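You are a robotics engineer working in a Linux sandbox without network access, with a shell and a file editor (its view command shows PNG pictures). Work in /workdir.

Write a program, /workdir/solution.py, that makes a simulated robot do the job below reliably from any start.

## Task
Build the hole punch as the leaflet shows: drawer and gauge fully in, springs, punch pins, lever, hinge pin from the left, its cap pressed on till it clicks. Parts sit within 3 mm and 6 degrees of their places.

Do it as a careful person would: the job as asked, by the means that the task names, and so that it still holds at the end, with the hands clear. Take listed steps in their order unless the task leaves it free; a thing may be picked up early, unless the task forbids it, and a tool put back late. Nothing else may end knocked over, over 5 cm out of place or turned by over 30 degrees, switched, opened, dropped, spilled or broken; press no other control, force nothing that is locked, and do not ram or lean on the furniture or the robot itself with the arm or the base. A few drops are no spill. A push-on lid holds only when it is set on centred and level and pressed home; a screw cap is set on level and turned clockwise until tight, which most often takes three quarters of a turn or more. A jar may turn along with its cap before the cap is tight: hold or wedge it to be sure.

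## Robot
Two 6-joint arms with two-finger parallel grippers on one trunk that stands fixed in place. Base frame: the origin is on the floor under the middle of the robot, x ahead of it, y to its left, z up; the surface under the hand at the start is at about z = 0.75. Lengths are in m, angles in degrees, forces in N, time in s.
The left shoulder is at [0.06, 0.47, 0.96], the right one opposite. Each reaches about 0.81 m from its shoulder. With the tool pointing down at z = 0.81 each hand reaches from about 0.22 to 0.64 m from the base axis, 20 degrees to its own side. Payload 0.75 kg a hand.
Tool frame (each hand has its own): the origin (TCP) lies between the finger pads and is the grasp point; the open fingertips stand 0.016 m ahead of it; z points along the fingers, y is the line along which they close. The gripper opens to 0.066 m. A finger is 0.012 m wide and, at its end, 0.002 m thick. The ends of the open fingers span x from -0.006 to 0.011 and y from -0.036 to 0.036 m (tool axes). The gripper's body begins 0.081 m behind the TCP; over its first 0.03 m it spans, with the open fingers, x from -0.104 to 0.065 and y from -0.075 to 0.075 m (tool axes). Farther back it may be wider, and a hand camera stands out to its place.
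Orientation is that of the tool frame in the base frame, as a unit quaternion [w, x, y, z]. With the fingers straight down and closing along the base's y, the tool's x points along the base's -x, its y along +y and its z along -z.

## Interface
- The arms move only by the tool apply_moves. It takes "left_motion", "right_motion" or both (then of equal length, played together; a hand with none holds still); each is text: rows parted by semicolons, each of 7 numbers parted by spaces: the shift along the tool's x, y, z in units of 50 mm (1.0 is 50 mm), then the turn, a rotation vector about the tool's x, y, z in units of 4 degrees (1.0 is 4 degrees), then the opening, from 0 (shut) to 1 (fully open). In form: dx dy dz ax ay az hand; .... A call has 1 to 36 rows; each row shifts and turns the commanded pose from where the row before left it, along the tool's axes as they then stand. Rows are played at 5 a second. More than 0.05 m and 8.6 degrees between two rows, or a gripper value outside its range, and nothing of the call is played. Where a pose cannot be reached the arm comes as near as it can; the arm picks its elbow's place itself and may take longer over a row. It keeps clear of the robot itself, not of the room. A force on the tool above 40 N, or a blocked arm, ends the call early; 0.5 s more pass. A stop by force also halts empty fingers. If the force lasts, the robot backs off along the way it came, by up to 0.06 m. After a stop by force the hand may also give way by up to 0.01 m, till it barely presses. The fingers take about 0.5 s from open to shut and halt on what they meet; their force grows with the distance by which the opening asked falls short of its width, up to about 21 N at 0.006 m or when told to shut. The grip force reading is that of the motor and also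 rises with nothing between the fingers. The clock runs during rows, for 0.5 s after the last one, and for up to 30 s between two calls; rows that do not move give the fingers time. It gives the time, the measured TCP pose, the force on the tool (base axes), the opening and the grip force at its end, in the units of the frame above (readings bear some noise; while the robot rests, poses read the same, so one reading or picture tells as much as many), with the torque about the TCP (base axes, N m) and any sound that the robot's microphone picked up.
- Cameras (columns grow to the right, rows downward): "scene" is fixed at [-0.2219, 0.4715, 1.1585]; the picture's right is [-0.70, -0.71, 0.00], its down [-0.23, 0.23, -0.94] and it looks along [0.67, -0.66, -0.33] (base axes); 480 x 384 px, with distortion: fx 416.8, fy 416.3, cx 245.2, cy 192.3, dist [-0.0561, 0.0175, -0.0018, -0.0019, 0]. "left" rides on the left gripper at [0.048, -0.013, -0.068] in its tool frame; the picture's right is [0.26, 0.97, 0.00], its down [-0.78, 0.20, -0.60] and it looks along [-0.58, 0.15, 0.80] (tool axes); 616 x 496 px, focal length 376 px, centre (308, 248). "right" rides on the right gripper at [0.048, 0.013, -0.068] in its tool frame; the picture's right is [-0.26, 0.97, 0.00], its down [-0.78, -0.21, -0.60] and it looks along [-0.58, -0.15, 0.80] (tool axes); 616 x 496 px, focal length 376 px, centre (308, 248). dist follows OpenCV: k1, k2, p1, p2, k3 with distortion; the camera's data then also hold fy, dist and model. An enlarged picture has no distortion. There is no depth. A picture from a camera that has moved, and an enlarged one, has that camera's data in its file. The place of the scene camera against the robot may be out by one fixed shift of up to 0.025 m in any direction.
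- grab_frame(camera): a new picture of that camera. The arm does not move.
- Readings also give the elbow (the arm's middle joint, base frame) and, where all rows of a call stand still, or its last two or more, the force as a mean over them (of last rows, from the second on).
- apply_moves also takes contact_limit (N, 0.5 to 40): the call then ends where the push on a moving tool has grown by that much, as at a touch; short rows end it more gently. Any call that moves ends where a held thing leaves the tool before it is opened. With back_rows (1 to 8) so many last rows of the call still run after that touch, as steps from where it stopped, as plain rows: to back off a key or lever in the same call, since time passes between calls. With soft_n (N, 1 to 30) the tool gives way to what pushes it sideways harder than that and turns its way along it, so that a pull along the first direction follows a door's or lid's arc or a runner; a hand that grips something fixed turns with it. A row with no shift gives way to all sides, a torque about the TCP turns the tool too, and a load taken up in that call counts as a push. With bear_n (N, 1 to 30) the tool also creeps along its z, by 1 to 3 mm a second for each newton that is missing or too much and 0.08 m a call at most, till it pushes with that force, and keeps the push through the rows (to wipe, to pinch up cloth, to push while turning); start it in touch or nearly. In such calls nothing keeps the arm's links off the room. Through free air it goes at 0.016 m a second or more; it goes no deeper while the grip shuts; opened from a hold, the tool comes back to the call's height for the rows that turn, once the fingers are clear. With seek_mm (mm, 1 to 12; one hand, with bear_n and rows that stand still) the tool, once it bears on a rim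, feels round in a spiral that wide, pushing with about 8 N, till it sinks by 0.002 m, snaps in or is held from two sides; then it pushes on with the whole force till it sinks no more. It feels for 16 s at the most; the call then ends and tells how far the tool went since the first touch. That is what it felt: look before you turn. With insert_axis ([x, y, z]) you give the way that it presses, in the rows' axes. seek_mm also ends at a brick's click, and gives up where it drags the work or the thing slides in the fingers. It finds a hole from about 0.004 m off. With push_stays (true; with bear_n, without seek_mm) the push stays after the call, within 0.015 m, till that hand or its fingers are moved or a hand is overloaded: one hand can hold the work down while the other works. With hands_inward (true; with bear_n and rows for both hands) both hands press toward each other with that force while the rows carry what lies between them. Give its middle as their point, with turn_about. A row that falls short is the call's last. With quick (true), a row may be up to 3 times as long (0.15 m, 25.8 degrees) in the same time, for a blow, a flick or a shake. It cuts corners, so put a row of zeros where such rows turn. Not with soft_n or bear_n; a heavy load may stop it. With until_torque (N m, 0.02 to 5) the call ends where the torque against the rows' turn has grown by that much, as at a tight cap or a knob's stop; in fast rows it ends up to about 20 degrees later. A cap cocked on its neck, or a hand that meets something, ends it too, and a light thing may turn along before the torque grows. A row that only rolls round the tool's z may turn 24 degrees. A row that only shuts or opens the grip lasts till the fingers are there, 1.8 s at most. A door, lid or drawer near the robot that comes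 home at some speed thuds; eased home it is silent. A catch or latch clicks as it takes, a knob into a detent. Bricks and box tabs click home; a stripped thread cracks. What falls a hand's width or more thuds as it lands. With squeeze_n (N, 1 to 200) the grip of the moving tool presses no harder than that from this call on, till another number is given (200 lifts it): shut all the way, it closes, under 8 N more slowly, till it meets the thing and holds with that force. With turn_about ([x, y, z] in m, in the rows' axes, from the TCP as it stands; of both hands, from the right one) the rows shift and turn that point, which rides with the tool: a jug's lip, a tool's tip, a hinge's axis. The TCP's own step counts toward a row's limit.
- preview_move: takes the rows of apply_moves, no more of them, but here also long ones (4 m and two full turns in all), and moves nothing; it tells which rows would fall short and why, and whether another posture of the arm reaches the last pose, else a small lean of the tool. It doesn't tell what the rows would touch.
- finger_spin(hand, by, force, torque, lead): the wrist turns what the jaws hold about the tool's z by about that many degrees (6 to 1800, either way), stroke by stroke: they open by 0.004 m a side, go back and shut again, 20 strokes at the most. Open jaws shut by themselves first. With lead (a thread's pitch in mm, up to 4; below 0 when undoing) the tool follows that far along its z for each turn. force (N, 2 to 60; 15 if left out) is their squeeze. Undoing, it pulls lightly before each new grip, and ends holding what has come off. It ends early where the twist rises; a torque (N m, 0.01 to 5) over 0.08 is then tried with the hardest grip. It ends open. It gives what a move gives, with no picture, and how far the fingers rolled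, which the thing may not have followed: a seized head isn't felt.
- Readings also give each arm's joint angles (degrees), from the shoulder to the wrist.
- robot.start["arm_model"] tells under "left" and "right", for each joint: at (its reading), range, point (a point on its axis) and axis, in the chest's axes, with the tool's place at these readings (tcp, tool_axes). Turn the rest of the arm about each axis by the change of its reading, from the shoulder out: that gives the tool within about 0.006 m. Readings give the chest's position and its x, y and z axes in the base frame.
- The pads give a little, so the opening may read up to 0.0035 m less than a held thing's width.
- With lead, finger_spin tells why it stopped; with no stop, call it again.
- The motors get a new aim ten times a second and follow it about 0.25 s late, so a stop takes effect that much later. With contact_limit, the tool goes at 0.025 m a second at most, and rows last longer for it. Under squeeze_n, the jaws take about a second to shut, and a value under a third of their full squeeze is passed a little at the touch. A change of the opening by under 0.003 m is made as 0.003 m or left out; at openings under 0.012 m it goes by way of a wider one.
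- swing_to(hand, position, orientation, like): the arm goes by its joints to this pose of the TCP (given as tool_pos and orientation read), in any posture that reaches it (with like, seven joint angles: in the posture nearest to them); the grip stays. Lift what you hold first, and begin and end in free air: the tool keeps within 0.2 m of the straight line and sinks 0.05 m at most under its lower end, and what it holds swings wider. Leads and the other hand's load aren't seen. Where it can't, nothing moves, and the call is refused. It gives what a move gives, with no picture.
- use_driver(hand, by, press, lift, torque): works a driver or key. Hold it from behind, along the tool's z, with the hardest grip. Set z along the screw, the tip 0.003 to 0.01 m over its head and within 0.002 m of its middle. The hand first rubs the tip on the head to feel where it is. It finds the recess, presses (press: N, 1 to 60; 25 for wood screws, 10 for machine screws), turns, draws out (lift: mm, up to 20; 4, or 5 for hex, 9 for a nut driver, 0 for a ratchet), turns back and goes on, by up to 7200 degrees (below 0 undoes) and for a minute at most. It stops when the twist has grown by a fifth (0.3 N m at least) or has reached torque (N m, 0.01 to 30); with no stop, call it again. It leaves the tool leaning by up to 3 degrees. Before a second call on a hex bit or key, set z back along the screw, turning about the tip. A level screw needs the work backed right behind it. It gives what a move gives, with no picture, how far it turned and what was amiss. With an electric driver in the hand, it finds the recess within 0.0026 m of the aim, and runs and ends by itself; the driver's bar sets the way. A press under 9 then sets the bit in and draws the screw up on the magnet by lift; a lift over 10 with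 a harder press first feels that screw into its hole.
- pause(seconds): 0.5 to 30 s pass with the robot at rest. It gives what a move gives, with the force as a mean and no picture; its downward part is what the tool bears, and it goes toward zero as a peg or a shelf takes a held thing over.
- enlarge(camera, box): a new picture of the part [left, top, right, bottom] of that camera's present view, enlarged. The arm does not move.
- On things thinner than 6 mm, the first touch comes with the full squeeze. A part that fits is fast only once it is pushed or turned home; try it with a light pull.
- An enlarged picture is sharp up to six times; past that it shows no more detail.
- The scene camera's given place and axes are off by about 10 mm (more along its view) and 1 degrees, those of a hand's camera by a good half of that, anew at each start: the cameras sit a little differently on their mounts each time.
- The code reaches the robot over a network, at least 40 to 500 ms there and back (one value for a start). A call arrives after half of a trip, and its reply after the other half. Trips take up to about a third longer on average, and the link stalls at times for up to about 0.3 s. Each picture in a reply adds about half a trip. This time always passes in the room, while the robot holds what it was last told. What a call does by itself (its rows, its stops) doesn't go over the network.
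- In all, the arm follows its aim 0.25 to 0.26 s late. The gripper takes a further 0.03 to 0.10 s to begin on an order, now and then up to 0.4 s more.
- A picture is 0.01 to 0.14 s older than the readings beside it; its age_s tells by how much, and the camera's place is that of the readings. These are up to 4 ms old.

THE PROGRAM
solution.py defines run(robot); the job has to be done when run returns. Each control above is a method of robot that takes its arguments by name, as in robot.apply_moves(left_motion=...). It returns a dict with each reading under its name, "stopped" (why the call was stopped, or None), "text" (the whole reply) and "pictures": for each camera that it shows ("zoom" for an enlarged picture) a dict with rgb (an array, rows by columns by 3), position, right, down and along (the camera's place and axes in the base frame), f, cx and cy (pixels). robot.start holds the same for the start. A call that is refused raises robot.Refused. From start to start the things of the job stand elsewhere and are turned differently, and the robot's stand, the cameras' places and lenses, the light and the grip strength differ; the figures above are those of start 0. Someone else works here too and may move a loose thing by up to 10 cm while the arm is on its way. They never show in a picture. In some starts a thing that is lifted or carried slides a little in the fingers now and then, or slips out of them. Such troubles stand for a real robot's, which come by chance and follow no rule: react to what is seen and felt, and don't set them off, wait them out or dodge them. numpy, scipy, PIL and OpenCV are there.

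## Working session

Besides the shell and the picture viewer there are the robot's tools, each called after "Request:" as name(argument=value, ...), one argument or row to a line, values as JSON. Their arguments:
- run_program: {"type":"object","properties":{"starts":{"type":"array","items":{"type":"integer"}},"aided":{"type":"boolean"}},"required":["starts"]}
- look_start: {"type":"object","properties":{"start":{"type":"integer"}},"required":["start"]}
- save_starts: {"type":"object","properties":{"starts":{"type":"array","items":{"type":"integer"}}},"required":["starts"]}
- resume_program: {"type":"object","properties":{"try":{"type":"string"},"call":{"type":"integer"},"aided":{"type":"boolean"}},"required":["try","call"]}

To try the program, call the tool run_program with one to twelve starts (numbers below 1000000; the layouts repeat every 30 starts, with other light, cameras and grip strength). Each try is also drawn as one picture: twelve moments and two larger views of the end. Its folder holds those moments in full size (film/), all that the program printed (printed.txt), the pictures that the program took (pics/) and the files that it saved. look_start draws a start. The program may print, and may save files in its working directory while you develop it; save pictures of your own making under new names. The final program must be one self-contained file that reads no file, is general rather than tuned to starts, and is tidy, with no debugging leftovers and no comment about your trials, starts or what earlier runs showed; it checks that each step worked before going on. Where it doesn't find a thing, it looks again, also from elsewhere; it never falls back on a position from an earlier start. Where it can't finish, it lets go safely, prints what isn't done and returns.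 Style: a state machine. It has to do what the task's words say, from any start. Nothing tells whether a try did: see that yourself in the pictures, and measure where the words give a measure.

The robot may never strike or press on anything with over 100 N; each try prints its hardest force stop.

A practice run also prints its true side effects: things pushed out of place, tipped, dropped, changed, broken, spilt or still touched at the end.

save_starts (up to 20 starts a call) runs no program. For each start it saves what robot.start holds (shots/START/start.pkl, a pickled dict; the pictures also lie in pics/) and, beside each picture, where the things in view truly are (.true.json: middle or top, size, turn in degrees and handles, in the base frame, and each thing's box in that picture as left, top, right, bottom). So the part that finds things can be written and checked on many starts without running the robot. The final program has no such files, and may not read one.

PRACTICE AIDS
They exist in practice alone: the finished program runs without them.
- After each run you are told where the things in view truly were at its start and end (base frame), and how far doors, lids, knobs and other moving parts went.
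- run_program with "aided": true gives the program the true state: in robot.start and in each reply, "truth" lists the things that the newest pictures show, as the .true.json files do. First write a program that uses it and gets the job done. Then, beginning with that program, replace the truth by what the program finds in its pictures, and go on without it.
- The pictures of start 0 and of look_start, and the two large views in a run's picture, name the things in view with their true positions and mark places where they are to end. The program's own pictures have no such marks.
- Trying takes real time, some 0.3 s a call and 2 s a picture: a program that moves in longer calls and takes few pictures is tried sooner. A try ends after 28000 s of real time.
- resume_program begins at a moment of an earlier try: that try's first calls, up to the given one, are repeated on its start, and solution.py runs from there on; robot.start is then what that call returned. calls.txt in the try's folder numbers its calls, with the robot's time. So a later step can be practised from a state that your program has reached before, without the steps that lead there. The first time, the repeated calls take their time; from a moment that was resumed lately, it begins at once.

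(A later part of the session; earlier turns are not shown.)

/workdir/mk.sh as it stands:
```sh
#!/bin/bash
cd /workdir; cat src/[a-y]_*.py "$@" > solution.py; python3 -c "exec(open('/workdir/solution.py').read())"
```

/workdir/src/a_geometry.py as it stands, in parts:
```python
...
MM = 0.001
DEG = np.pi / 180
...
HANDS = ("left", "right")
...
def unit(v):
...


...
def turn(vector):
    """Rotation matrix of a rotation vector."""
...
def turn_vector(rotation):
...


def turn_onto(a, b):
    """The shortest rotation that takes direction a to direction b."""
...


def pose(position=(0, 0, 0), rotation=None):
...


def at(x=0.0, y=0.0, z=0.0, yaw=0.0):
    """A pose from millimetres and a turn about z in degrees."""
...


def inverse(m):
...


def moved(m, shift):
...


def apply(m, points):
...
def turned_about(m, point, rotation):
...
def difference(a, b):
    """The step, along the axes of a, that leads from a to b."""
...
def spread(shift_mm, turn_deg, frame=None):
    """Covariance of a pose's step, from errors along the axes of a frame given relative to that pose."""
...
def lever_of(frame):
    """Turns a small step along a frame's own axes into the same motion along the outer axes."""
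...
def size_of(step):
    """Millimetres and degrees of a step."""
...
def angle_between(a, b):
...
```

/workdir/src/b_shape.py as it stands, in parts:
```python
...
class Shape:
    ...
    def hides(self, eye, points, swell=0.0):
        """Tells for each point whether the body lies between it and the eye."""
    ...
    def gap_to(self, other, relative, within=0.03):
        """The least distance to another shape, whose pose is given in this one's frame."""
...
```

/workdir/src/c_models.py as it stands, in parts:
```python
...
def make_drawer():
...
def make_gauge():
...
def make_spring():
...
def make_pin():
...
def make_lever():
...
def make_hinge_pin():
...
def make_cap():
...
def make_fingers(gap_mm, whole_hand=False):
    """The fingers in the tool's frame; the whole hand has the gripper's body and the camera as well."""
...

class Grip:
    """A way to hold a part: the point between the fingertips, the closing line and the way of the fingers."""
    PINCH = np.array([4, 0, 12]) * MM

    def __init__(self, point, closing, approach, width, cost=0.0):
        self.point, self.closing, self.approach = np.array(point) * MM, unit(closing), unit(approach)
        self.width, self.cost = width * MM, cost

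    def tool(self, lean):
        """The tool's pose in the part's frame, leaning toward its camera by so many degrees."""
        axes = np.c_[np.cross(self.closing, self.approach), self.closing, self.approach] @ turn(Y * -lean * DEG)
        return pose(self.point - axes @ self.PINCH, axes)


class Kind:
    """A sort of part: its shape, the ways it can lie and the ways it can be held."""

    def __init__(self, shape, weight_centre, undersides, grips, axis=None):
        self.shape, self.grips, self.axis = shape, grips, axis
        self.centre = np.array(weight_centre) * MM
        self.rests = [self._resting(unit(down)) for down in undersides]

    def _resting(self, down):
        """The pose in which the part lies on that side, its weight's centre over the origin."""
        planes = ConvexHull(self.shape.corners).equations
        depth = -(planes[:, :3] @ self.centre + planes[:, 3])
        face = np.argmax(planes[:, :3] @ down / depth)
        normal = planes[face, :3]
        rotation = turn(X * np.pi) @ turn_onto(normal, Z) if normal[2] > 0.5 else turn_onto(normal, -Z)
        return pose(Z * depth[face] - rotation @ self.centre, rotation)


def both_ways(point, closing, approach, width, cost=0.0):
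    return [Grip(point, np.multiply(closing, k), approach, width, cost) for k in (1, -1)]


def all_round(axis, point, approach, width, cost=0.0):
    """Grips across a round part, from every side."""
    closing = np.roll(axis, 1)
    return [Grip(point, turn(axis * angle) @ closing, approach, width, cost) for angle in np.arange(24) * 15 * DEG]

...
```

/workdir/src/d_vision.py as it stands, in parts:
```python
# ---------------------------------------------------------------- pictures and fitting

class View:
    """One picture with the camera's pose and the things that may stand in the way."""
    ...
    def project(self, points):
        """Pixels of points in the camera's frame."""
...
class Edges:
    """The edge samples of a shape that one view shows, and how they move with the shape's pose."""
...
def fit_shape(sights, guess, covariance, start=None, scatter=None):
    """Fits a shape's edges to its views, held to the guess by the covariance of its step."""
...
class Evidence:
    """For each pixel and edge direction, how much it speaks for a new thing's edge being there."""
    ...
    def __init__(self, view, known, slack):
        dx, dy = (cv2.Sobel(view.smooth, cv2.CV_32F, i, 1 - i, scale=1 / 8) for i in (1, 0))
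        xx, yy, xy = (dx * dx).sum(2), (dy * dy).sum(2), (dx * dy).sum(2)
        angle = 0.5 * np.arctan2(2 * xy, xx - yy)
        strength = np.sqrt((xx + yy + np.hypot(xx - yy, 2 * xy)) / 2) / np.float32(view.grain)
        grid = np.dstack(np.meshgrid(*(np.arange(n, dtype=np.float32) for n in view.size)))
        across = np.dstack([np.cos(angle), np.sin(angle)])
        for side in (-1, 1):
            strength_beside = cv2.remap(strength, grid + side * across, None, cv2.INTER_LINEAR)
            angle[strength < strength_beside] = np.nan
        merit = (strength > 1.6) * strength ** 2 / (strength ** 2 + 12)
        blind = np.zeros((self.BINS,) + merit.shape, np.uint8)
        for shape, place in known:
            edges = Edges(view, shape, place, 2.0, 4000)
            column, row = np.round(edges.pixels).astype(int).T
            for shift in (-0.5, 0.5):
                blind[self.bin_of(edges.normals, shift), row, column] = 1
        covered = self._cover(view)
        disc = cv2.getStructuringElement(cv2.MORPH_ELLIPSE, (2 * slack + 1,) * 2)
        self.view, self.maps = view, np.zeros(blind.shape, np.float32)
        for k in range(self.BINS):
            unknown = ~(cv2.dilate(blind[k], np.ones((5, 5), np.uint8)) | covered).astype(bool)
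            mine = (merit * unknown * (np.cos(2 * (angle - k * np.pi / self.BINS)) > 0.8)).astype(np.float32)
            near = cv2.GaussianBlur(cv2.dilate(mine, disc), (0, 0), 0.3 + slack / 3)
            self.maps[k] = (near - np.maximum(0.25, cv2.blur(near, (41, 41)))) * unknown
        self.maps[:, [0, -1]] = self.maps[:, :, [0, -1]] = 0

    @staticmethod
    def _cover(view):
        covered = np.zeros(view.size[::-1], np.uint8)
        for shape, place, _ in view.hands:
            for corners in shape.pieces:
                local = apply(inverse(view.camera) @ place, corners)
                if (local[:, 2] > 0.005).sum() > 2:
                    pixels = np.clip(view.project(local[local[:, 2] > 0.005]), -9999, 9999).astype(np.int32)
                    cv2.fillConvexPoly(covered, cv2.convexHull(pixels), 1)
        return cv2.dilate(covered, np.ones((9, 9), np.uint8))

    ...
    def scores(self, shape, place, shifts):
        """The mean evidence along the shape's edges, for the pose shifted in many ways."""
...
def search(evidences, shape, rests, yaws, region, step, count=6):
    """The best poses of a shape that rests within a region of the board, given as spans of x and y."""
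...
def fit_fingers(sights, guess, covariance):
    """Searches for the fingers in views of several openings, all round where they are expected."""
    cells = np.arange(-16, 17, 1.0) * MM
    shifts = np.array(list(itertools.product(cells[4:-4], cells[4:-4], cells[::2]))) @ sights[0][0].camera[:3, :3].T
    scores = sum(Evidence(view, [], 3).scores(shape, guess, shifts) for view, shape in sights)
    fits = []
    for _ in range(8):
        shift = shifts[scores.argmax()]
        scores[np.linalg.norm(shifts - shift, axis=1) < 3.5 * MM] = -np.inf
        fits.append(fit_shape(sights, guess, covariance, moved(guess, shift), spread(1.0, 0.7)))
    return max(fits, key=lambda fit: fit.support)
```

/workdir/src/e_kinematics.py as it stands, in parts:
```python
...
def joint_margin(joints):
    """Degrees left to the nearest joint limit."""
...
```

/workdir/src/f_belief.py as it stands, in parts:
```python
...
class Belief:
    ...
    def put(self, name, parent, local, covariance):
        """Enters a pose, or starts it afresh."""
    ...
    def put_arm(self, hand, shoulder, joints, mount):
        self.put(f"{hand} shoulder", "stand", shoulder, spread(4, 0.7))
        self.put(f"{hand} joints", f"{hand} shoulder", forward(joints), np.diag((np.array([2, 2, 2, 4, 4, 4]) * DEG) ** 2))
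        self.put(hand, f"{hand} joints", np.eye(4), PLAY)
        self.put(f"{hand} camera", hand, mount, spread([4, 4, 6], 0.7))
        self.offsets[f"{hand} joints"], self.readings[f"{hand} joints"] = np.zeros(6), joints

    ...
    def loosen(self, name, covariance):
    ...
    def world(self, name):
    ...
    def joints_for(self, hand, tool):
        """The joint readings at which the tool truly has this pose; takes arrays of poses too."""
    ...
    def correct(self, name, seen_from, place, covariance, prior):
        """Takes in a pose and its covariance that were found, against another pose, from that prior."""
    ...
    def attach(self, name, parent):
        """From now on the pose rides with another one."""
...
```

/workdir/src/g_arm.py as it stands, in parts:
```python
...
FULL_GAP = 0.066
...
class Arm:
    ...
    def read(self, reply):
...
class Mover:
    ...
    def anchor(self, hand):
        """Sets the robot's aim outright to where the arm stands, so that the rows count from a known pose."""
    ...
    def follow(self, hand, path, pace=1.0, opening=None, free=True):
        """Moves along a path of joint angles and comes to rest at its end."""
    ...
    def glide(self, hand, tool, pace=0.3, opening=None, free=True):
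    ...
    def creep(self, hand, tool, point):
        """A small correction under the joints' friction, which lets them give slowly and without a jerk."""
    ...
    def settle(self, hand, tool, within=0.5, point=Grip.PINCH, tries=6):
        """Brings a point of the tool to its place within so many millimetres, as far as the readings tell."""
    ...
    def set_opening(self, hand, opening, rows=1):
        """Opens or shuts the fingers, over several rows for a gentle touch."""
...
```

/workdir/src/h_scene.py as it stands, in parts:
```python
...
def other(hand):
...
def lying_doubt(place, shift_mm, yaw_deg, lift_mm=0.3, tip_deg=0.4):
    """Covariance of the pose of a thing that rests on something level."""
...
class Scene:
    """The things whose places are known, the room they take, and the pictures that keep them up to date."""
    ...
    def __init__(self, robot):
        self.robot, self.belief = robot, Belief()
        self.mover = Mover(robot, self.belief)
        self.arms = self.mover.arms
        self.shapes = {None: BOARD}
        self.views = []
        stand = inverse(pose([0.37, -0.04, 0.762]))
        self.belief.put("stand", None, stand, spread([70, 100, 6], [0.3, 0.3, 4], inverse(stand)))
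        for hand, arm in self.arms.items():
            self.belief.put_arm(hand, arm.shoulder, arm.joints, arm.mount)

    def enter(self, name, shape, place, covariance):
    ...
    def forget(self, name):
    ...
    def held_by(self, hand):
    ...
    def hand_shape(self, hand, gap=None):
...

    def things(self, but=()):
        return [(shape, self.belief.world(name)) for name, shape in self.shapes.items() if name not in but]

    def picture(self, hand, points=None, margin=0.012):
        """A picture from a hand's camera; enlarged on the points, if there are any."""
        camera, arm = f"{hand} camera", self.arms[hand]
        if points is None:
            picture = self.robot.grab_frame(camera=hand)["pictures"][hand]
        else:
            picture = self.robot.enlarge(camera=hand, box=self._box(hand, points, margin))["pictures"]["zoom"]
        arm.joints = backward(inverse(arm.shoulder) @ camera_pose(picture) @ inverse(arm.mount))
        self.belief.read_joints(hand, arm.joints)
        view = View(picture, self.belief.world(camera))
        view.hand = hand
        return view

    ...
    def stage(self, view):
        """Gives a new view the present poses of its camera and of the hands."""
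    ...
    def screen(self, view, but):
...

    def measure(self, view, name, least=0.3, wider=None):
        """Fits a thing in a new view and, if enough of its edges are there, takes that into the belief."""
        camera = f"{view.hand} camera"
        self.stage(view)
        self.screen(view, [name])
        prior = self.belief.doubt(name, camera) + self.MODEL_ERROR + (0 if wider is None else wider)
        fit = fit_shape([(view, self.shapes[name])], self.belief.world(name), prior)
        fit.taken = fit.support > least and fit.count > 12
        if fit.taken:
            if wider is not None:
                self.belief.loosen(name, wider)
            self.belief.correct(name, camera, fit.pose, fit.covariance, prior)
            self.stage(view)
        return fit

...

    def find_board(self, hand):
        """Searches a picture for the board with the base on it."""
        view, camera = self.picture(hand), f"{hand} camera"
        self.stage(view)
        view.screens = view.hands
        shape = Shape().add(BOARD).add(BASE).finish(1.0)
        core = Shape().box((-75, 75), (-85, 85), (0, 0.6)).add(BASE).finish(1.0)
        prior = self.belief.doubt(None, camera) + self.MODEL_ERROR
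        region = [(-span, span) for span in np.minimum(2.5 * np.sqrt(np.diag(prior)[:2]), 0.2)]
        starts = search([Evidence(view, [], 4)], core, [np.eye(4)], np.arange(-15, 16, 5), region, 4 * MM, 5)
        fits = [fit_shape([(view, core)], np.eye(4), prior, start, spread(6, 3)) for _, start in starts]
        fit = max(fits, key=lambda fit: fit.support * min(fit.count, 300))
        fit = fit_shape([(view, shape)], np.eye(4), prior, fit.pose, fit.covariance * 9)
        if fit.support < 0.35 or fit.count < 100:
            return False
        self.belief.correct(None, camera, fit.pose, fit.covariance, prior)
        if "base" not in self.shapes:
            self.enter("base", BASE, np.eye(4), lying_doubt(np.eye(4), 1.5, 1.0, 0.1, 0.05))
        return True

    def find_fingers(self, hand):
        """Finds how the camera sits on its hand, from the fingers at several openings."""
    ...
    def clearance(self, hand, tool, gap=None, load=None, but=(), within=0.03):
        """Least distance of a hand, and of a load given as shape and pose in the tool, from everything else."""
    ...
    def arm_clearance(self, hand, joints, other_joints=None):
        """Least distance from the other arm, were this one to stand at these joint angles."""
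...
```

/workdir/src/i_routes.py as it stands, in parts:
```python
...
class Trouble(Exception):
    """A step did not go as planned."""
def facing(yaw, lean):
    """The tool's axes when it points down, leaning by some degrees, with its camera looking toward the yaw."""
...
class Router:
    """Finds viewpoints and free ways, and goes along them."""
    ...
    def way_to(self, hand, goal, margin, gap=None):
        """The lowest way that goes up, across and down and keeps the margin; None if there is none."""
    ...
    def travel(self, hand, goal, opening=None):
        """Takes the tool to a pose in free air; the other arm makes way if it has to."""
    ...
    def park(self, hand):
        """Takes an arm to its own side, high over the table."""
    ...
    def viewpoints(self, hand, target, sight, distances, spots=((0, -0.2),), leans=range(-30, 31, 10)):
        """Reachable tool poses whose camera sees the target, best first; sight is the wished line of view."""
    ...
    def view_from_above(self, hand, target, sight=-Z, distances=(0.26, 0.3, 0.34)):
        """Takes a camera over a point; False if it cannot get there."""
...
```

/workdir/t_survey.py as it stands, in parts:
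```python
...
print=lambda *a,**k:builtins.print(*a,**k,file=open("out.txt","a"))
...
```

```bash
cd /workdir; python3 - <<'E'
p='src/f_belief.py';s=open(p).read()
s=s.replace('spread([4, 4, 6], 0.7))','spread([4, 4, 8], 0.7))')
open(p,'w').write(s)
p='src/d_vision.py';s=open(p).read()
s=s.replace('''    cells = np.arange(-16, 17, 1.0) * MM
    shifts = np.array(list(itertools.product(cells[4:-4], cells[4:-4], cells[::2]))) @''','''    cells = np.arange(-14, 15) * MM
    shifts = np.array(list(itertools.product(cells, cells, cells * 2))) @''')
open(p,'w').write(s)
p='src/c_models.py';s=open(p).read()
s=s[:s.index('class Grip:')]+'''class Grip:
    """A way to hold a part: the point between the fingertips, the closing line and the way of the fingers."""
    PINCH = np.array([4, 0, 12]) * MM

    def __init__(self, point, closing, approach, width, leans, cost=0.0, for_fitting=True):
        self.point, self.closing, self.approach = np.array(point) * MM, unit(closing), unit(approach)
        self.width, self.leans, self.cost, self.for_fitting = width * MM, leans, cost, for_fitting

    def tool(self, lean):
        """The tool's pose in the part's frame, leaning toward its camera by so many degrees."""
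        axes = np.c_[np.cross(self.closing, self.approach), self.closing, self.approach] @ turn(Y * -lean * DEG)
        return pose(self.point - axes @ self.PINCH, axes)


class Kind:
    """A sort of part: its shape, the ways it can lie and the ways it can be held. Round ones have an axis."""

    def __init__(self, shape, weight_centre, undersides, grips, axis=None):
        self.shape, self.grips, self.axis = shape, grips, axis
        self.centre = np.array(weight_centre) * MM
        self.rests = [self._resting(unit(down)) for down in undersides]
        self.long = shape.radius > 0.04

    def _resting(self, down):
        """The pose in which the part lies on that side, its weight's centre over the origin."""
        planes = ConvexHull(self.shape.corners).equations
        depth = -(planes[:, :3] @ self.centre + planes[:, 3])
        face = np.argmax(planes[:, :3] @ down / depth)
        normal = planes[face, :3]
        rotation = turn(X * np.pi) @ turn_onto(normal, Z) if normal[2] > 0.5 else turn_onto(normal, -Z)
        return pose(Z * depth[face] - rotation @ self.centre, rotation)

    def spins(self):
        """The turns about its axis that leave a part looking the same."""
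        return [np.eye(4)] if self.axis is None else [pose(rotation=turn(self.axis * a * DEG)) for a in range(0, 360, 15)]

    def levelled(self, place):
        """The same pose of a round part, spun so that its y lies level."""
        side = np.cross(Z, place[:3, :3] @ (Z if self.axis is None else self.axis))
        if self.axis is None or np.linalg.norm(side) < 0.2:
            return place
        local = place[:3, :3].T @ unit(side)
        return place @ pose(rotation=turn(self.axis * np.arctan2(np.cross(Y, local) @ self.axis, local @ Y)))


def both_ways(point, closing, approach, width, leans, **options):
    return [Grip(point, closing * k, approach, width, leans, **options) for k in (1, -1)]


USUAL_LEANS, ANY_LEAN = (20, 28, 12, 36), (0, 15, -15, 30)
DRAWER = Kind(make_drawer(), (48, 0, 4), [-Z, Z, Y, -Y],
              [Grip((72, 0, 7.5), Y, -Z, 30.7, USUAL_LEANS)] + both_ways((50, 0, 7.5), Y, -Z, 30.7, ANY_LEAN, for_fitting=False))
GAUGE = Kind(make_gauge(), (25, 0, 7), [-Z, Y, -Y],
             [Grip((64, 0, 6.8), Y, -Z, 11.3, USUAL_LEANS)] + both_ways((28, 0, 6.8), Y, -Z, 11.3, ANY_LEAN, for_fitting=False))
SPRING = Kind(make_spring(), (0, 0, 9), [-Z, X], [Grip((0, 0, 11.5), Y, -Z, 13, USUAL_LEANS + (5, -45, -52))], axis=Z)
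PIN = Kind(make_pin(), (0, 0, -7), [-Z, X, Z], [Grip((0, 0, 3), Y, -Z, 14, USUAL_LEANS + (5, -15, -30, -45, -52))], axis=Z)
LEVER = Kind(make_lever(), (-25, 0, -6), [-Z], both_ways((0, 0, 1.5), X, -Z, 13.6, USUAL_LEANS + (0,)))
HINGE_PIN = Kind(make_hinge_pin(), (30, 0, 0), [-Z],
                 [Grip((-7, 0, -1), Y, -Z, 12, USUAL_LEANS)] + both_ways((30, 0, 0), Y, -Z, 5, ANY_LEAN, for_fitting=False), axis=X)
CAP = Kind(make_cap(), (-7, 0, 0), [-Z, X, -X], [Grip((-9, 0, 0.5), Y, -Z, 12, USUAL_LEANS)], axis=X)


class Seat:
    """A part's place on the base and its way in. Distances are millimetres short of the place."""

    def __init__(self, kind, place, way, tip, mouths, let_go):
        self.kind, self.pose, self.way, self.tip = kind, place, way, np.array(tip) * MM
        self.mouths, self.let_go = np.array(mouths) * MM, let_go * MM

    def short(self, distance):
        return moved(self.pose, -self.way * distance)


SEATS = {
    "drawer": Seat(DRAWER, at(14, -62, 5.4, 90), Y, (120, 0, 5), [120], 88),
    "gauge": Seat(GAUGE, at(-34, 62, 8.6, -90), -Y, (100, 0, 3.6), [100], 77),
    "left spring": Seat(SPRING, at(14, 35, 41), -Z, (0, 0, 0), [3.7], 0.3),
    "right spring": Seat(SPRING, at(14, -35, 41), -Z, (0, 0, 0), [3.7], 0.3),
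    "left pin": Seat(PIN, at(14, 35, 59), -Z, (0, 0, -34.5), [34.5, 16.5], 2),
    "right pin": Seat(PIN, at(14, -35, 59), -Z, (0, 0, -34.5), [34.5, 16.5], 2),
    "lever": Seat(LEVER, at(44, 0, 78), -Z, (0, 0, -10), [19.8, 5.5], 0.3),
    "hinge pin": Seat(HINGE_PIN, at(44, 56, 78, -90), -Y, (124.5, 0, 0), [124.5, 120, 16.5], 1),
    "cap": Seat(CAP, at(44, -56.5, 78, 90), Y, (0, 0, 0), [12], 0),
}


'''
open(p,'w').write(s)
p='src/h_scene.py';s=open(p).read()
a=s.index('    def measure(');b=s.index('    def find_board')
s=s[:a]+'''    def _surprise(self, view, name):
        """Which pose may be much farther off than thought, and how."""
        if name is None:
            return view.hand, spread(4, 1.2)
        if self.belief.parent[name] in HANDS:
            return name, spread([3, 0.4, 3], [1.5, 8, 1.5], inverse(self.belief.local[name]) @ pose(Grip.PINCH))
        return name, lying_doubt(self.belief.world(name), 5, 5, *((0.05, 0.05) if name == "base" else (1.5, 4)))

    def measure(self, view, name):
        """Fits a thing in a new view and, if enough of its edges are there, takes that into the belief."""
        belief, camera = self.belief, f"{view.hand} camera"
        self.stage(view)
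        self.screen(view, [name])
        sights, guess = [(view, self.shapes[name])], belief.world(name)
        prior = belief.doubt(name, camera) + self.MODEL_ERROR
        fit = fit_shape(sights, guess, prior)
        if fit.support < 0.8 and fit.count > 25 and (name or view.wide):
            link, looser = self._surprise(view, name)
            belief.loosen(link, looser)
            wide_prior = belief.doubt(name, camera) + self.MODEL_ERROR
            rival = fit_shape(sights, guess, wide_prior)
            if rival.support > max(fit.support + 0.09, 0.5) and rival.count > 0.7 * fit.count:
                fit, prior = rival, wide_prior
            else:
                belief.loosen(link, -looser)
        fit.taken = fit.support > 0.4 and fit.count > 15
        if fit.taken:
            belief.correct(name, camera, fit.pose, fit.covariance, prior)
            self.stage(view)
        return fit

    def look(self, hand, names=(), points=None, margin=0.012):
        """Takes a picture and measures the board, the punch's base and the named things in it."""
        view = self.picture(hand, points, margin)
        view.fits = {name: self.measure(view, name) for name in dict.fromkeys((None, "base", *names)) if name in self.shapes}
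        return view

'''+s[b:]
s=s.replace("        view.hand = hand\n","        view.hand, view.wide = hand, points is None\n").replace("        self.views = []\n","")
s=s.replace('''    def things(self, but=()):''','''    def corners(self, name):
        return apply(self.belief.world(name), self.shapes[name].corners)

    def things(self, but=()):''')
open(p,'w').write(s)
p='src/i_routes.py';s=open(p).read()
s=s.rstrip('\n')+'''

    def watch(self, hand, points, sight, partner_poses):
        """Takes a camera to where it sees the points while the other hand works; False if there is no such place."""
        scene, partner = self.scene, other(hand)
        screens = scene.things() + [(scene.hand_shape(partner), self.belief.world(partner))]
        partner_joints = [self.belief.joints_for(partner, tool) for tool in partner_poses]
        spots = ((0, -0.25), (0, -0.5), (-0.45, -0.45), (0.45, -0.45))
        options = self.viewpoints(hand, points.mean(0), sight, (0.17, 0.21, 0.26, 0.32), spots, range(-20, 51, 10))
        for tool, joints in options[:400]:
            eye = (tool @ self.belief.local[f"{hand} camera"])[:3, 3]
            if angle_between(points.mean(0) - eye, sight) > 45 or tool[2, 3] < 0.06:
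                continue
            hidden = sum(shape.hides(apply(inverse(place), eye), apply(inverse(place), points)) for shape, place in screens)
            if (np.mean(hidden > 0) < 0.3 and all(scene.arm_clearance(hand, joints, angles) > 0.04 for angles in partner_joints)
                    and scene.clearance(hand, tool, FULL_GAP) > 0.022):
                path = self.way_to(hand, tool, 0.015, FULL_GAP)
                if path is not None:
                    return not self.mover.follow(hand, path, 0.9, FULL_GAP)
        return False


'''
open(p,'w').write(s)
E
cat > src/j_finder.py <<'E'
# ---------------------------------------------------------------- finding the parts

LEFT_SIDE, RIGHT_SIDE = ((-0.17, 0.15), (0.05, 0.42)), ((-0.17, 0.15), (-0.42, -0.02))
EVERYWHERE = ((-0.19, 0.17), (-0.43, 0.43))


def around(point, reach):
    return tuple((c - reach, c + reach) for c in point[:2])


def overhanging(kind):
    """A long part with one end on the table and its middle on the board's edge, or all on the table."""
    poses = [turned_about(kind.rests[0], np.zeros(3), turn(Y * pitch * DEG)) for pitch in (-12, -7, 7, 12, 0)]
    return [moved(place, Z * (-0.012 - apply(place, kind.shape.corners)[:, 2].min())) for place in poses]


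def leaning(kind):
    """A pin that has tipped against something."""
    return [turned_about(kind.rests[0], np.zeros(3), turn(Y * tip * DEG)) for tip in (20, 35, 50, 65)]


def haunts(kind, region):
    """Ways of resting and regions in which to search for a part, the likeliest first."""
    holders = {LEVER: at(98.7, 274.7, 19), HINGE_PIN: at(59.5, -209.6, 12.3, -90), CAP: at(115, -270, 12, 90)}
    if kind in holders:
        yield [moved(holders[kind], -holders[kind][:3, 3] * (X + Y))], around(holders[kind][:3, 3], 0.012), (-4, 0, 4)
    yaws = range(0, 360, 4 if kind.long else 12)
    upright = [rest for rest in kind.rests if kind.axis is not None and abs(rest[2, :3] @ kind.axis) > 0.99]
    lying = [rest for rest in kind.rests if not any(rest is it for it in upright)]
    yield (upright[:1], region, [0]) if kind.rests[0] is (upright or [None])[0] else (lying[:1], region, yaws)
    if kind in (DRAWER, GAUGE):
        (front, back), (right, left) = region
        for strip in (((front, -0.09), (right, left)), ((front, back), (0.315, left)), ((front, back), (right, -0.315))):
            yield overhanging(kind), strip, yaws
    yield lying + (leaning(kind) if kind is PIN else []), region, yaws
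    yield upright, region, [0]
    plate = [(max(low, -0.06), min(high, 0.06)) for low, high in region]
    yield [moved(rest, Z * 0.02) for rest in kind.rests[:2]], plate, yaws


class Finder:
    """Surveys the board from above and searches the pictures for parts."""

    def __init__(self, scene, router):
        self.scene, self.belief, self.router = scene, scene.belief, router

    def calibrate(self, hand):
        """Finds the fingers and the board with one hand's camera, from other places if need be."""
        side = 1 if hand == "left" else -1
        fingers = board = False
        for x, y, distance in ((0, 0, 0.33), (0, 0.07, 0.36), (-0.04, -0.05, 0.36), (0.05, 0.03, 0.3)):
            if self.router.view_from_above(hand, np.array([x, side * y, 0]), (0.2, -side * 0.35, -1), (distance, distance + 0.04)):
                fingers = fingers or self.scene.find_fingers(hand)
                board = fingers and self.scene.find_board(hand)
            if board:
                return
        raise Trouble(f"the {hand} camera does not find the board")

    def _shown(self, hand, cameras, cells):
        """How well each camera pose shows each point, past the open fingers."""
        view = View(self.scene.robot.start["pictures"][hand], self.belief.local[f"{hand} camera"])
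        view.hands = [(make_fingers(66), np.eye(4), 0)]
        free = cv2.erode(1 - Evidence.cover(view), np.ones((41, 41), np.uint8), borderValue=0)
        local = np.einsum("kni,kij->knj", cells - cameras[:, None, :3, 3], cameras[:, :3, :3])
        column, row = np.moveaxis(np.clip(view.project(local), 0, view.size - 1).astype(int), -1, 0)
        return free[row, column] * np.clip((0.5 - np.linalg.norm(local, axis=2)) / 0.2, 0, 1)

    def survey(self, region, most=5, views=()):
        """Takes pictures from above until each spot of the region has been seen about twice."""
        views = list(views)
        cells = np.array(list(itertools.product(*(np.arange(low, high, 0.02) for low, high in region), [0.015])))
        spots = np.array(list(itertools.product(*(np.arange(low - 0.06, high + 0.06, 0.05) for low, high in region), [0.175, 0.21])))
        axes = [facing(yaw, lean) for yaw in range(-180, 180, 30) for lean in (-25, -10, 5)]
        tools = np.array([pose(spot, rotation) for spot in spots[np.abs(spots[:, 1]) < 0.36] for rotation in axes])
        options = {}
        for hand in HANDS if region[1][0] < -0.1 < 0.1 < region[1][1] else [HANDS[int(sum(region[1]) < 0)]]:
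            mine = tools[joint_margin(self.belief.joints_for(hand, tools)) > 10]
            options[hand] = mine, self._shown(hand, mine @ self.belief.local[f"{hand} camera"], cells)
        for _ in range(most):
            need = 0.35 ** sum((self._shown(view.hand, view.camera[None], cells)[0] for view in views), np.zeros(len(cells)))
            if need.mean() < 0.14:
                break
            choices = []
            for hand, (mine, shown) in options.items():
                effort = np.abs(self.belief.joints_for(hand, mine) - self.scene.arms[hand].joints).sum(1)
                worth = shown @ need * (1 - 0.03 * effort)
                choices += [(worth[k], hand, mine[k]) for k in np.argsort(-worth)[:40]]
            for _, hand, tool in sorted(choices, key=lambda choice: -choice[0]):
                if self.scene.clearance(hand, tool, FULL_GAP) > 0.025:
                    self.router.travel(hand, tool, FULL_GAP)
                    views.append(self.scene.look(hand))
                    break
        return views

    def _candidates(self, kind, views, places):
        known = self.scene.things()
        for view in views:
            self.scene.screen(view, [])
        rough, exact = ([Evidence(view, known, slack) for view in views] for slack in (3 if kind.long else 2, 1))
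        for rests, region, yaws in places:
            found = []
            for _, start in search(rough, kind.shape, rests, yaws, region, (3 if kind.long else 1.5) * MM):
                level = abs(start[2, :3]).max() > 0.999
                doubt = lying_doubt(start, 3, 4, *((0.7, 1.5) if level else (3, 6)))
                fit = fit_shape([(view, kind.shape) for view in views], start, doubt)
                centre = apply(fit.pose, kind.centre)
                free = all(shape.distance(apply(inverse(place), [centre]))[0] > 1.5 * MM for shape, place in known[1:])
                fit.score = sum(evidence.scores(kind.shape, fit.pose, np.zeros((1, 3)))[0] for evidence in exact)
                found += [fit] * int(free and fit.support > 0.5)
            yield found

    def find(self, name, kind, views, region):
        """Searches the views for one more part of a kind and enters it under that name."""
        best = None
        for found in self._candidates(kind, views, haunts(kind, region)):
            best = max(found + [best] * (best is not None), key=lambda fit: fit.score, default=None)
            if best is not None and best.score > 0.6:
                break
        if best is None or best.score < 0.3:
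            return False
        place = kind.levelled(best.pose)
        level = abs(place[2, :3]).max() > 0.9995
        self.scene.enter(name, kind.shape, place, lying_doubt(place, 2, 2, *((0.4, 0.6) if level else (1.5, 3))))
        return True

    def find_again(self, name, kind, near=None):
        """Looks for a part round where it was, then over the whole board."""
        self.scene.forget(name)
        views = []
        for region, most in [(around(near, 0.13), 3)] * (near is not None) + [(LEFT_SIDE, 4), (RIGHT_SIDE, 4), (EVERYWHERE, 4)]:
            region = tuple((max(a[0], b[0]), min(a[1], b[1])) for a, b in zip(region, EVERYWHERE))
            views = self.survey(region, most, views)
            if self.find(name, kind, views, region):
                return
        raise Trouble(f"the {name} is nowhere to be seen")


E
sed -i 's/self._cover(view)/self.cover(view)/; s/def _cover(view):/def cover(view):/' src/d_vision.py
cat > src/k_plans.py <<'E'
# ---------------------------------------------------------------- choosing hand and grip

HOVER, STAND_OFF = 0.04, 0.012


class Plan:
    """Which hand takes a part, how it holds it, and how the part is spun about its axis at each end."""

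    def __init__(self, hand, grip, lean, cost):
        self.hand, self.grip, self.lean, self.cost = hand, grip, lean, cost
        self.hold = grip.tool(lean)
        self.pick_spin = self.place_spin = self.opening = self.release = None


class Planner:
    """Weighs grips for reach and room, at the pick and at the goal."""

    def __init__(self, scene):
        self.scene, self.belief = scene, scene.belief

    def _options(self, plan, name, kind, poses, gaps, picking, but=()):
        """The cheapest spin, with the widest opening, at which the hand fits at all the part's poses."""
        spins = kind.spins()
        tools = np.array([[place @ spin @ plan.hold for place in poses] for spin in spins])
        joints = self.belief.joints_for(plan.hand, tools)
        margin = joint_margin(joints).min(1)
        costs = 60 / np.maximum(margin, 1) + np.abs(joints[..., 3]).max(1) / DEG / 30
        slant = np.abs(tools[:, 0, 2, 1])
        usable = (margin > 4) & (tools[:, 0, 2, 2] < -0.6) & (slant < (0.2 if picking else 0.05))
        best = None
        for k in sorted(np.flatnonzero(usable), key=lambda k: costs[k] + 30 * slant[k]):
            if best is not None and costs[k] > best[0]:
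                break
            for rank, gap in enumerate(gaps):
                room = min(self.scene.clearance(plan.hand, moved(tool, Z * 2 * MM * picking), gap, but=(name, *but), within=0.008)
                           for tool in tools[k])
                if room > 1.5 * MM:
                    cost = costs[k] + 30 * slant[k] + 3 * rank + (0.008 - room) / MM
                    best = (cost, spins[k], gap) if best is None or cost < best[0] else best
                    break
        return best

    def plans(self, name, kind, source, goals, fitting, hands=HANDS, but=()):
        """All plans that take a part from a pose through the goal poses, the best first."""
        found = []
        for hand, grip in itertools.product(hands, kind.grips):
            for rank, lean in enumerate(grip.leans if grip.for_fitting or not fitting else ()):
                plan = Plan(hand, grip, lean, grip.cost + 2.5 * rank)
                pick = self._options(plan, name, kind, [source, moved(source, Z * HOVER)], grip.width + np.array([0.016, 0.009]), True)
                place = pick and self._options(plan, name, kind, goals, grip.width + np.array([0.008, 0.005]), not fitting, but)
                if place:
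                    plan.cost += pick[0] + place[0]
                    (plan.pick_spin, plan.opening), (plan.place_spin, plan.release) = pick[1:], place[1:]
                    found.append(plan)
        return sorted(found, key=lambda plan: plan.cost)

    def to_seat(self, name, seat, source, hands=HANDS):
        base = self.belief.world("base")
        goals = [base @ seat.short(distance) for distance in (seat.let_go, seat.mouths[0] + STAND_OFF)]
        return self.plans(name, seat.kind, source, goals, True, hands)

    def stopover(self, name, seat, source, hands=HANDS):
        """A free spot on the board from which the part can be taken to its seat, and the plan to get it there."""
        kind, things = seat.kind, self.scene.things([None, name])
        spots = [pose([x, y, 0], turn(Z * yaw * DEG)) @ kind.rests[0] for yaw in range(0, 360, 30)
                 for x in (-0.1, -0.07, -0.03, 0.02) for y in np.arange(-0.24, 0.25, 0.03)]
        choices = []
        for spot in spots:
            corners = apply(spot, kind.shape.corners)
            on_board = corners[:, 0].min() > -0.115 and np.abs(corners[:, 1]).max() < 0.34
            on_mat = ((np.abs(corners[:, 0]) < 0.08) & (np.abs(corners[:, 1]) < 0.09)).any()
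            if on_board and not on_mat and self.scene.shapes[None].gap_to(kind.shape, moved(spot, Z * 0.004), 0.004) > 0.002:
                room = min(shape.gap_to(kind.shape, inverse(place) @ spot) for shape, place in things)
                ease = max(joint_margin(self.belief.joints_for(hand, spot @ kind.grips[0].tool(20))) for hand in hands)
                reach = max(joint_margin(self.belief.joints_for(hand, source @ kind.grips[-1].tool(0))) for hand in HANDS)
                if room > 0.015 and ease > 6:
                    choices.append((np.linalg.norm(spot[:2, 3] - self.belief.world("stand")[:2, 3]) - room - min(ease, 25) / 500, spot))
        best = None
        for _, spot in sorted(choices, key=lambda choice: choice[0])[:60]:
            first = self.plans(name, kind, source, [spot, moved(spot, Z * HOVER)], False)
            second = first and self.to_seat(name, seat, spot, hands)
            if second and (best is None or first[0].cost + second[0].cost < best[0]):
                best = (first[0].cost + second[0].cost, spot, first[0])
        return best and best[1:]


E
sed -i '/reach = max(joint_margin/d' src/k_plans.py
cat > src/l_handling.py <<'E'
# ---------------------------------------------------------------- taking, fitting and pushing

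DITHER = [(0, 0)] * 4 + [(r * np.cos(a), r * np.sin(a)) for r in (0.6, 1.1) for a in np.arange(0, 2 * np.pi, np.pi / 3)]


class Lost(Trouble):
    """A part is not where it was thought to be."""


class Handler:
    """The motions that touch the parts."""

    def __init__(self, scene, router):
        self.scene, self.belief, self.mover, self.router = scene, scene.belief, scene.mover, router

    def checked(self, reason):
        if reason:
            raise Trouble(f"the robot stopped: {reason}")

    def inspect(self, hand, name, wide=True):
        """Looks at a part, whole and enlarged. Gives whether it was seen, and the pictures' fits of it."""
        fits = [self.scene.look(hand, [name]).fits[name]] if wide else []
        fits.append(self.scene.look(hand, [name], self.scene.corners(name)).fits[name])
        return fits[-1].taken and fits[-1].support > 0.45

    def pick(self, name, kind, plan):
        hand, belief, arm = plan.hand, self.belief, self.scene.arms[plan.hand]

        def grasp(height=0.0):
            return moved(belief.world(name) @ plan.pick_spin @ plan.hold, Z * height)

        wide_open = min(FULL_GAP, plan.opening + 0.03)
        roomy = self.scene.clearance(hand, grasp(0.018), wide_open) > 0.004
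        self.router.travel(hand, grasp(HOVER), wide_open if roomy else plan.opening)
        if not self.inspect(hand, name):
            raise Lost(f"the {name} is not where it was")
        self.checked(self.mover.glide(hand, grasp(0.018)))
        if not self.inspect(hand, name, wide=False):
            raise Lost(f"the {name} is not where it was")
        self.checked(self.mover.glide(hand, grasp(0.014), opening=plan.opening))
        self.checked(self.mover.glide(hand, grasp(0.0007), 0.15))
        self.mover.settle(hand, grasp(), 0.6)
        self.checked(self.mover.set_opening(hand, plan.grip.width - 0.003, 6))
        self.checked(self.mover.set_opening(hand, 0))
        if not -0.0045 < arm.gap - plan.grip.width < 0.003:
            self.mover.set_opening(hand, plan.opening, 3)
            raise Lost(f"the fingers did not get the {name}")
        self._take_along(name, plan)
        self.checked(self.mover.glide(hand, moved(belief.world(hand), Z * 0.028), 0.15))
        if not self.inspect(hand, name, wide=False) and arm.gap < plan.grip.width - 0.0045:
            raise Lost(f"the {name} did not come along")

    def _take_along(self, name, plan):
        """The fingers have centred and squared the part; it now rides with the hand."""
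        belief = self.belief
        belief.attach(name, plan.hand)
        local = belief.local[name] @ plan.pick_spin
        point = apply(local, plan.grip.point)
        local = turned_about(local, point, turn_onto(local[:3, :3] @ plan.grip.closing, Y))
        belief.local[name] = moved(local, -Y * point[1]) @ inverse(plan.pick_spin)
        belief.loosen(name, spread([0.5, 0.3, 0.4], [1, 1.5, 1], inverse(belief.local[name]) @ pose(Grip.PINCH)))

    def let_go(self, name, plan, parent):
        """Opens a little and lifts the hand clear."""
        hand = plan.hand
        self.belief.attach(name, parent)
        self.belief.loosen(name, spread(0.7, 1.5))
        self.mover.set_opening(hand, plan.release, 5)
        self.mover.glide(hand, moved(self.belief.world(hand), Z * 0.03), 0.15)

    def put_down(self, name, plan, spot):
        hand = plan.hand

        def tool(height):
            return moved(spot, Z * height) @ plan.place_spin @ inverse(self.belief.local[name] @ plan.pick_spin)

        self.router.travel(hand, tool(0.025))
        self.inspect(hand, name)
        self.checked(self.mover.glide(hand, tool(0.001), 0.15, free=False))
        self.let_go(name, plan, None)
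        self.belief.put(name, None, spot, lying_doubt(spot, 3, 4, 0.5, 1))


class Fitting:
    """Leads one held part into its seat."""

    def __init__(self, handler, name, seat, plan):
        self.handler, self.scene, self.belief, self.mover = handler, handler.scene, handler.belief, handler.mover
        self.name, self.seat, self.plan, self.hand = name, seat, plan, plan.hand
        self.watcher = None
        self.sideways = np.array([X, np.cross(seat.way, X)])

    def held(self):
        return self.belief.local[self.name] @ self.plan.pick_spin @ inverse(self.plan.place_spin)

    def tool(self, short, offset=(0, 0)):
        """The tool's pose that has the part so far short of its seat."""
        return self.belief.world("base") @ moved(self.seat.short(short), np.dot(offset, self.sideways) * MM) @ inverse(self.held())

    def tip(self):
        return apply(self.held(), self.seat.tip)

    def error(self):
        """How far the part's tip is short of its seat, and how far to the side of its way."""
        away = apply(inverse(self.belief.world("base")) @ self.belief.world(self.hand), self.tip()) - apply(self.seat.pose, self.seat.tip)
        return -away @ self.seat.way, self.sideways @ away

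    def focus(self):
        """Points on the part's leading end."""
        corners = self.scene.shapes[self.name].feelers
        near = np.abs((corners - self.seat.tip) @ self.seat.pose[:3, :3].T @ self.seat.way) < 0.025
        return apply(self.belief.world(self.name), corners[near])

    def look(self, wide=False):
        """Measures part and base with the own camera and the watching one."""
        seen = False
        for hand in filter(None, (self.watcher, self.hand)):
            if wide:
                self.scene.look(hand, [self.name])
            seen |= self.scene.look(hand, [self.name], self.focus(), 0.022).fits[self.name].taken
        if self.scene.arms[self.hand].gap < self.plan.grip.width - 0.0045:
            raise Lost(f"the {self.name} has left the fingers")
        return seen

    def approach(self, sight=None):
        start = self.seat.mouths[0] + STAND_OFF
        self.handler.router.travel(self.hand, self.tool(start))
        self.belief.loosen(self.name, spread([0.3, 0.1, 0.3], [0.2, 1, 0.2], inverse(self.belief.local[self.name]) @ pose(Grip.PINCH)))
        if sight is not None:
            toward = -unit(sight) * 0.004
            ends = [self.tool(short) for short in (start, self.seat.let_go)]
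            points = np.array([apply(self.tool(start + k * 0.003), self.tip()) + toward * 2 for k in range(-3, 4)])
            if self.handler.router.watch(other(self.hand), points, sight, ends):
                self.watcher = other(self.hand)
        self.look(wide=True)

    def line_up(self, short):
        for _ in range(3):
            self.mover.settle(self.hand, self.tool(short), 0.8, self.tip(), 3)
            self.look()
            along, aside = self.error()
            if np.linalg.norm(aside) < 1.2 * MM and abs(along - short) < 1.5 * MM:
                break
        self.mover.settle(self.hand, self.tool(short), 0.4, self.tip(), 3)

    def feel_in(self, mouth):
        """Creeps on with a light push, moving about a little where the part meets a rim."""
        goal = max(mouth - 0.0022, self.seat.let_go + 0.0005)
        for offset in DITHER:
            along = self.error()[0]
            if along < goal:
                break
            self.handler.checked(self.mover.creep(self.hand, self.tool(along - 0.0013, offset), self.tip()))
        self.belief.loosen("base", lying_doubt(self.belief.world("base"), 0.4, 0.3, 0.01, 0.01))
        self.look()
        return self.error()[0] < goal + 0.0007

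    def pass_mouth(self, mouth):
        for _ in range(3):
            self.line_up(mouth + 0.002)
            if self.feel_in(mouth):
                return
        raise Trouble(f"the {self.name} does not go in")

    def slide_to(self, short):
        self.handler.checked(self.mover.glide(self.hand, self.tool(short), 0.1, free=False))
        self.belief.loosen("base", lying_doubt(self.belief.world("base"), 0.7, 0.5, 0.01, 0.01))


E
cat > z_debug.py <<'E'
import pickle,time,os,copy,traceback
np.set_printoptions(precision=2,suppress=True,linewidth=220)
U=np.r_[[1000]*3,[57.3]*3];DBG=dict(n=0,calls=0,t0=time.process_time())
def say(*a):
    print(f"[{DBG['calls']}]",*a,file=open('out.txt','a'))
def _wrap(cls,name,after):
    f=getattr(cls,name)
    def g(self,*a,**k):
        r=f(self,*a,**k);after(self,r,*a,**k);return r
    setattr(cls,name,g)
class _Counting:
    def __init__(s,r): s.r=r;s.start=r.start;s.Refused=r.Refused
    def __getattr__(s,n):
        def call(**k):
            o=getattr(s.r,n)(**k);DBG['calls']+=1
            if o.get('stopped'): say('STOPPED',o['stopped'])
            for line in o['text'].split('\n'):
                if 'sound' in line or 'reach' in line: say('TEXT',line[:200])
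            return o
        return call
def _looked(S,v,hand,*a,**k):
    DBG['n']+=1;im=(255*(v.rgb/255.)**0.75).astype(np.uint8).copy();cols=[(255,0,255),(0,255,0),(0,220,255),(255,128,0)]
    for i,n in enumerate(S.shapes):
        S.screen(v,[n]);e=Edges(v,S.shapes[n],S.belief.world(n),5,900);x,y=np.round(e.pixels).astype(int).T
        c=cols[min(i,2) if n in v.fits else 3];im[y,x]=c;im[y,x+1]=c
    cv2.imwrite(f"L{DBG['n']:03d}.jpg",im[:,:,::-1],[1,92])
    say(f"L{DBG['n']}",hand,f"z{v.f/376:.1f}",' '.join(f"{n or 'board'}:{f.support:.2f}/{f.count}{'' if f.taken else '!'}{f.note}" for n,f in v.fits.items() if f.count))
_wrap(Scene,'look',_looked)
_measure=Scene.measure
def measure(S,v,n):
    c=v.hand+' camera';r0=inverse(S.belief.world(c))@S.belief.world(n);f=_measure(S,v,n);r1=inverse(S.belief.world(c))@S.belief.world(n)
    m=S.shapes[n].middle if n else apply(inverse(r0),[0,0,0.15]);f.note=f"({np.linalg.norm(apply(r1,m)-apply(r0,m))*1000:.1f},{size_of(difference(r0,r1))[1]:.1f}d)";return f
Scene.measure=measure
def fmtp(M): return f"{M[:3,3]*1000} {turn_vector(M[:3,:3])/DEG}"
_wrap(Finder,'find',lambda F,r,n,*a:say('find',n,r and fmtp(F.belief.world(n)),f"cpu {time.process_time()-DBG['t0']:.0f}"))
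_wrap(Scene,'find_fingers',lambda S,r,h:say('fingers',h,r,difference(S.arms[h].mount,S.belief.local[h+' camera'])*U))
_wrap(Scene,'find_board',lambda S,r,h:say('board',h,r))
def _planned(P,r,n,*a): say('plans',n,[(p.hand,p.lean,round(float(p.cost))) for p in r[:4]])
_wrap(Planner,'stopover',lambda P,r,n,*a:say('stopover',n,r and (fmtp(r[0]),r[1].hand,r[1].lean)))
_wrap(Handler,'pick',lambda H,r,n,k,p:say('picked',n,p.hand,p.lean,'gap',H.scene.arms[p.hand].gap*1000,'slip',difference(inverse(p.pick_spin@p.hold),H.belief.local[n])*U))
_wrap(Router,'watch',lambda R,r,h,*a:say('watch',h,r,R.belief.world(h+' camera')[:3,3]*1000))
def _fit(tag):
    def f(F,r,*a,**k):
        al,si=F.error();d=F.belief.doubt(F.name,'base');L=lever_of(pose(-F.seat.tip));sd=np.sqrt(np.diag(L@d@L.T))*U
        say('  ',tag,f'short {al*1000:.1f} aside',si*1000,'rot',difference(F.tool(al),F.belief.world(F.hand))[3:]*57.3,'F',F.scene.arms[F.hand].force,*(('sd',sd,'base',F.belief.world('base')[:2,3]*1000) if tag=='look' else ()))
    return f
for n in('look','slide_to','line_up'): _wrap(Fitting,n,_fit(n))
_init=Fitting.__init__
def _new(F,*a): _init(F,*a);DBG['F']=F
Fitting.__init__=_new
def _crept(M,r,h,*a):
    F=DBG.get('F')
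    if F and F.scene.held_by(h)==F.name: al,si=F.error();say('     creep',f'{al*1000:.1f}',si*1000,M.arms[h].force)
_wrap(Mover,'creep',_crept)
def save_state(tag,S,extra=None):
    B=S.belief;pickle.dump(dict(B=B.__dict__,arms={h:a.__dict__ for h,a in S.arms.items()},names=list(S.shapes),calls=DBG['calls'],extra=extra,lens=S.robot.start['pictures']),open(f'state_{tag}.pkl','wb'));say('STATE',tag,f"cpu {time.process_time()-DBG['t0']:.0f}")
E
cat > t_job.py <<'E'
def run(robot):
    robot=_Counting(robot)
    try: go(robot)
    except Exception: say(traceback.format_exc());print(traceback.format_exc()[-300:])
def go(robot):
    S=Scene(robot);R=Router(S);B=S.belief;Fd=Finder(S,R);P=Planner(S);H=Handler(S,R)
    for h in HANDS: S.mover.anchor(h)
    for h in HANDS: R.park(h)
    for h,reg,names in(('right',RIGHT_SIDE,['hinge pin','cap','drawer','right pin','left pin']),('left',LEFT_SIDE,['lever','gauge','right spring','left spring'])):
        Fd.calibrate(h);V=Fd.survey(reg)
        for n in names: Fd.find(n,SEATS[n].kind,V,reg)
        R.park(h)
    save_state('survey',S)
    for n in('drawer','gauge'):
        seat=SEATS[n];pl=P.to_seat(n,seat,B.world(n));_planned(P,pl,n);p=pl[0]
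        H.pick(n,seat.kind,p);F=Fitting(H,n,seat,p);F.approach();F.pass_mouth(seat.mouths[0]);F.slide_to(seat.let_go);F.look();H.let_go(n,p,'base');H.inspect(p.hand,n)
        say(n,fmtp(inverse(seat.pose)@B.local[n]));save_state(n,S);R.park(p.hand)
E
cat > show.py <<'E'
import sys,cv2,numpy as np
r=sys.argv[1];I=[int(a) for a in sys.argv[2].split(',')];cols=int(sys.argv[3]) if len(sys.argv)>3 else 3;sc=float(sys.argv[4]) if len(sys.argv)>4 else 0.85
ims=[]
for i in I:
    a=cv2.imread(f'/workdir/runs/{r}/L{i:03d}.jpg');a=cv2.resize(a,(int(616*sc),int(496*sc)),interpolation=cv2.INTER_AREA if sc<1 else cv2.INTER_CUBIC);cv2.putText(a,str(i),(4,16),0,0.6,(0,0,0),3);cv2.putText(a,str(i),(4,16),0,0.6,(0,255,255),1);ims.append(a)
while len(ims)%cols: ims.append(ims[0]*0)
cv2.imwrite('/workdir/pics/a.png',np.vstack([np.hstack(ims[i:i+cols]) for i in range(0,len(ims),cols)]))
E
./mk.sh z_debug.py t_job.py; python3 -c "
from dev import *
print(DRAWER.grips[0].tool(20))"
```

```text
[[-0.94   0.     0.342  0.072]
 [ 0.     1.     0.     0.   ]
 [-0.342  0.    -0.94   0.02 ]
 [ 0.     0.     0.     1.   ]]
```

Request:
run_program(
  starts=[0],
)

```text
start 0: the program ran to its end; ended at 815 s after 181 calls; force stops 0; side effects: punch gauge is still touched; picture: runs/017_start0/film.png
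truly, at the start (base frame, m): chip drawer middle [0.339, -0.333, 0.771], turned 48.0 degrees; paper gauge middle [0.293, 0.213, 0.773], turned -90.0 degrees; return spring middle [0.492, 0.041, 0.771], turned 38.0 degrees; punch pin middle [0.492, -0.103, 0.783], turned -168.0 degrees; return spring middle [0.48, 0.125, 0.771], turned -90.0 degrees; punch pin middle [0.508, -0.177, 0.783], turned -115.0 degrees; punch lever middle [0.429, 0.225, 0.779], turned -90.0 degrees; hinge pin middle [0.434, -0.316, 0.774], turned 0.0 degrees; pin cap middle [0.49, -0.328, 0.774], turned -157.0 degrees; punch base middle [0.375, -0.05, 0.806], turned -90.0 degrees; punch parts board middle [0.395, -0.05, 0.765], turned -90.0 degrees; punch leaflet middle [0.663, -0.062, 0.883], turned -88.0 degrees; index card middle [0.66, 0.32, 0.751], turned -87.0 degrees
truly, at the end (base frame, m): chip drawer middle [0.391, -0.152, 0.774], turned -90.0 degrees; paper gauge middle [0.338, 0.068, 0.785], turned -91.0 degrees; return spring middle [0.492, 0.041, 0.771], turned 38.0 degrees; punch pin middle [0.492, -0.103, 0.783], turned -168.0 degrees; return spring middle [0.48, 0.125, 0.771], turned -90.0 degrees; punch lever middle [0.429, 0.225, 0.779], turned -90.0 degrees; hinge pin middle [0.434, -0.316, 0.774], turned 0.0 degrees; pin cap middle [0.49, -0.328, 0.774], turned -157.0 degrees; punch base middle [0.375, -0.051, 0.806], turned -90.0 degrees; punch parts board middle [0.395, -0.05, 0.765], turned -90.0 degrees; punch leaflet middle [0.663, -0.062, 0.883], turned -88.0 degrees; index card middle [0.66, 0.32, 0.751], turned -87.0 degrees
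truly, parts that move: stationery drawer slides from 0 (shut) to 270 (open) mm: 0 at the start, 0 to 0 on the way, 0 at the end
o(seat.let_go);F.look();H.let_go(n,p,'base');H.inspect(p.hand,n)
                                                             ~~~~~~~~~~~~^^^^^^^^^^^^^^^^
  File "solution.py", line 1716, in pass_mouth
    raise Trouble(f"the {self.name} does not go in")
<run_path>.Trouble: the gauge does not go in
```

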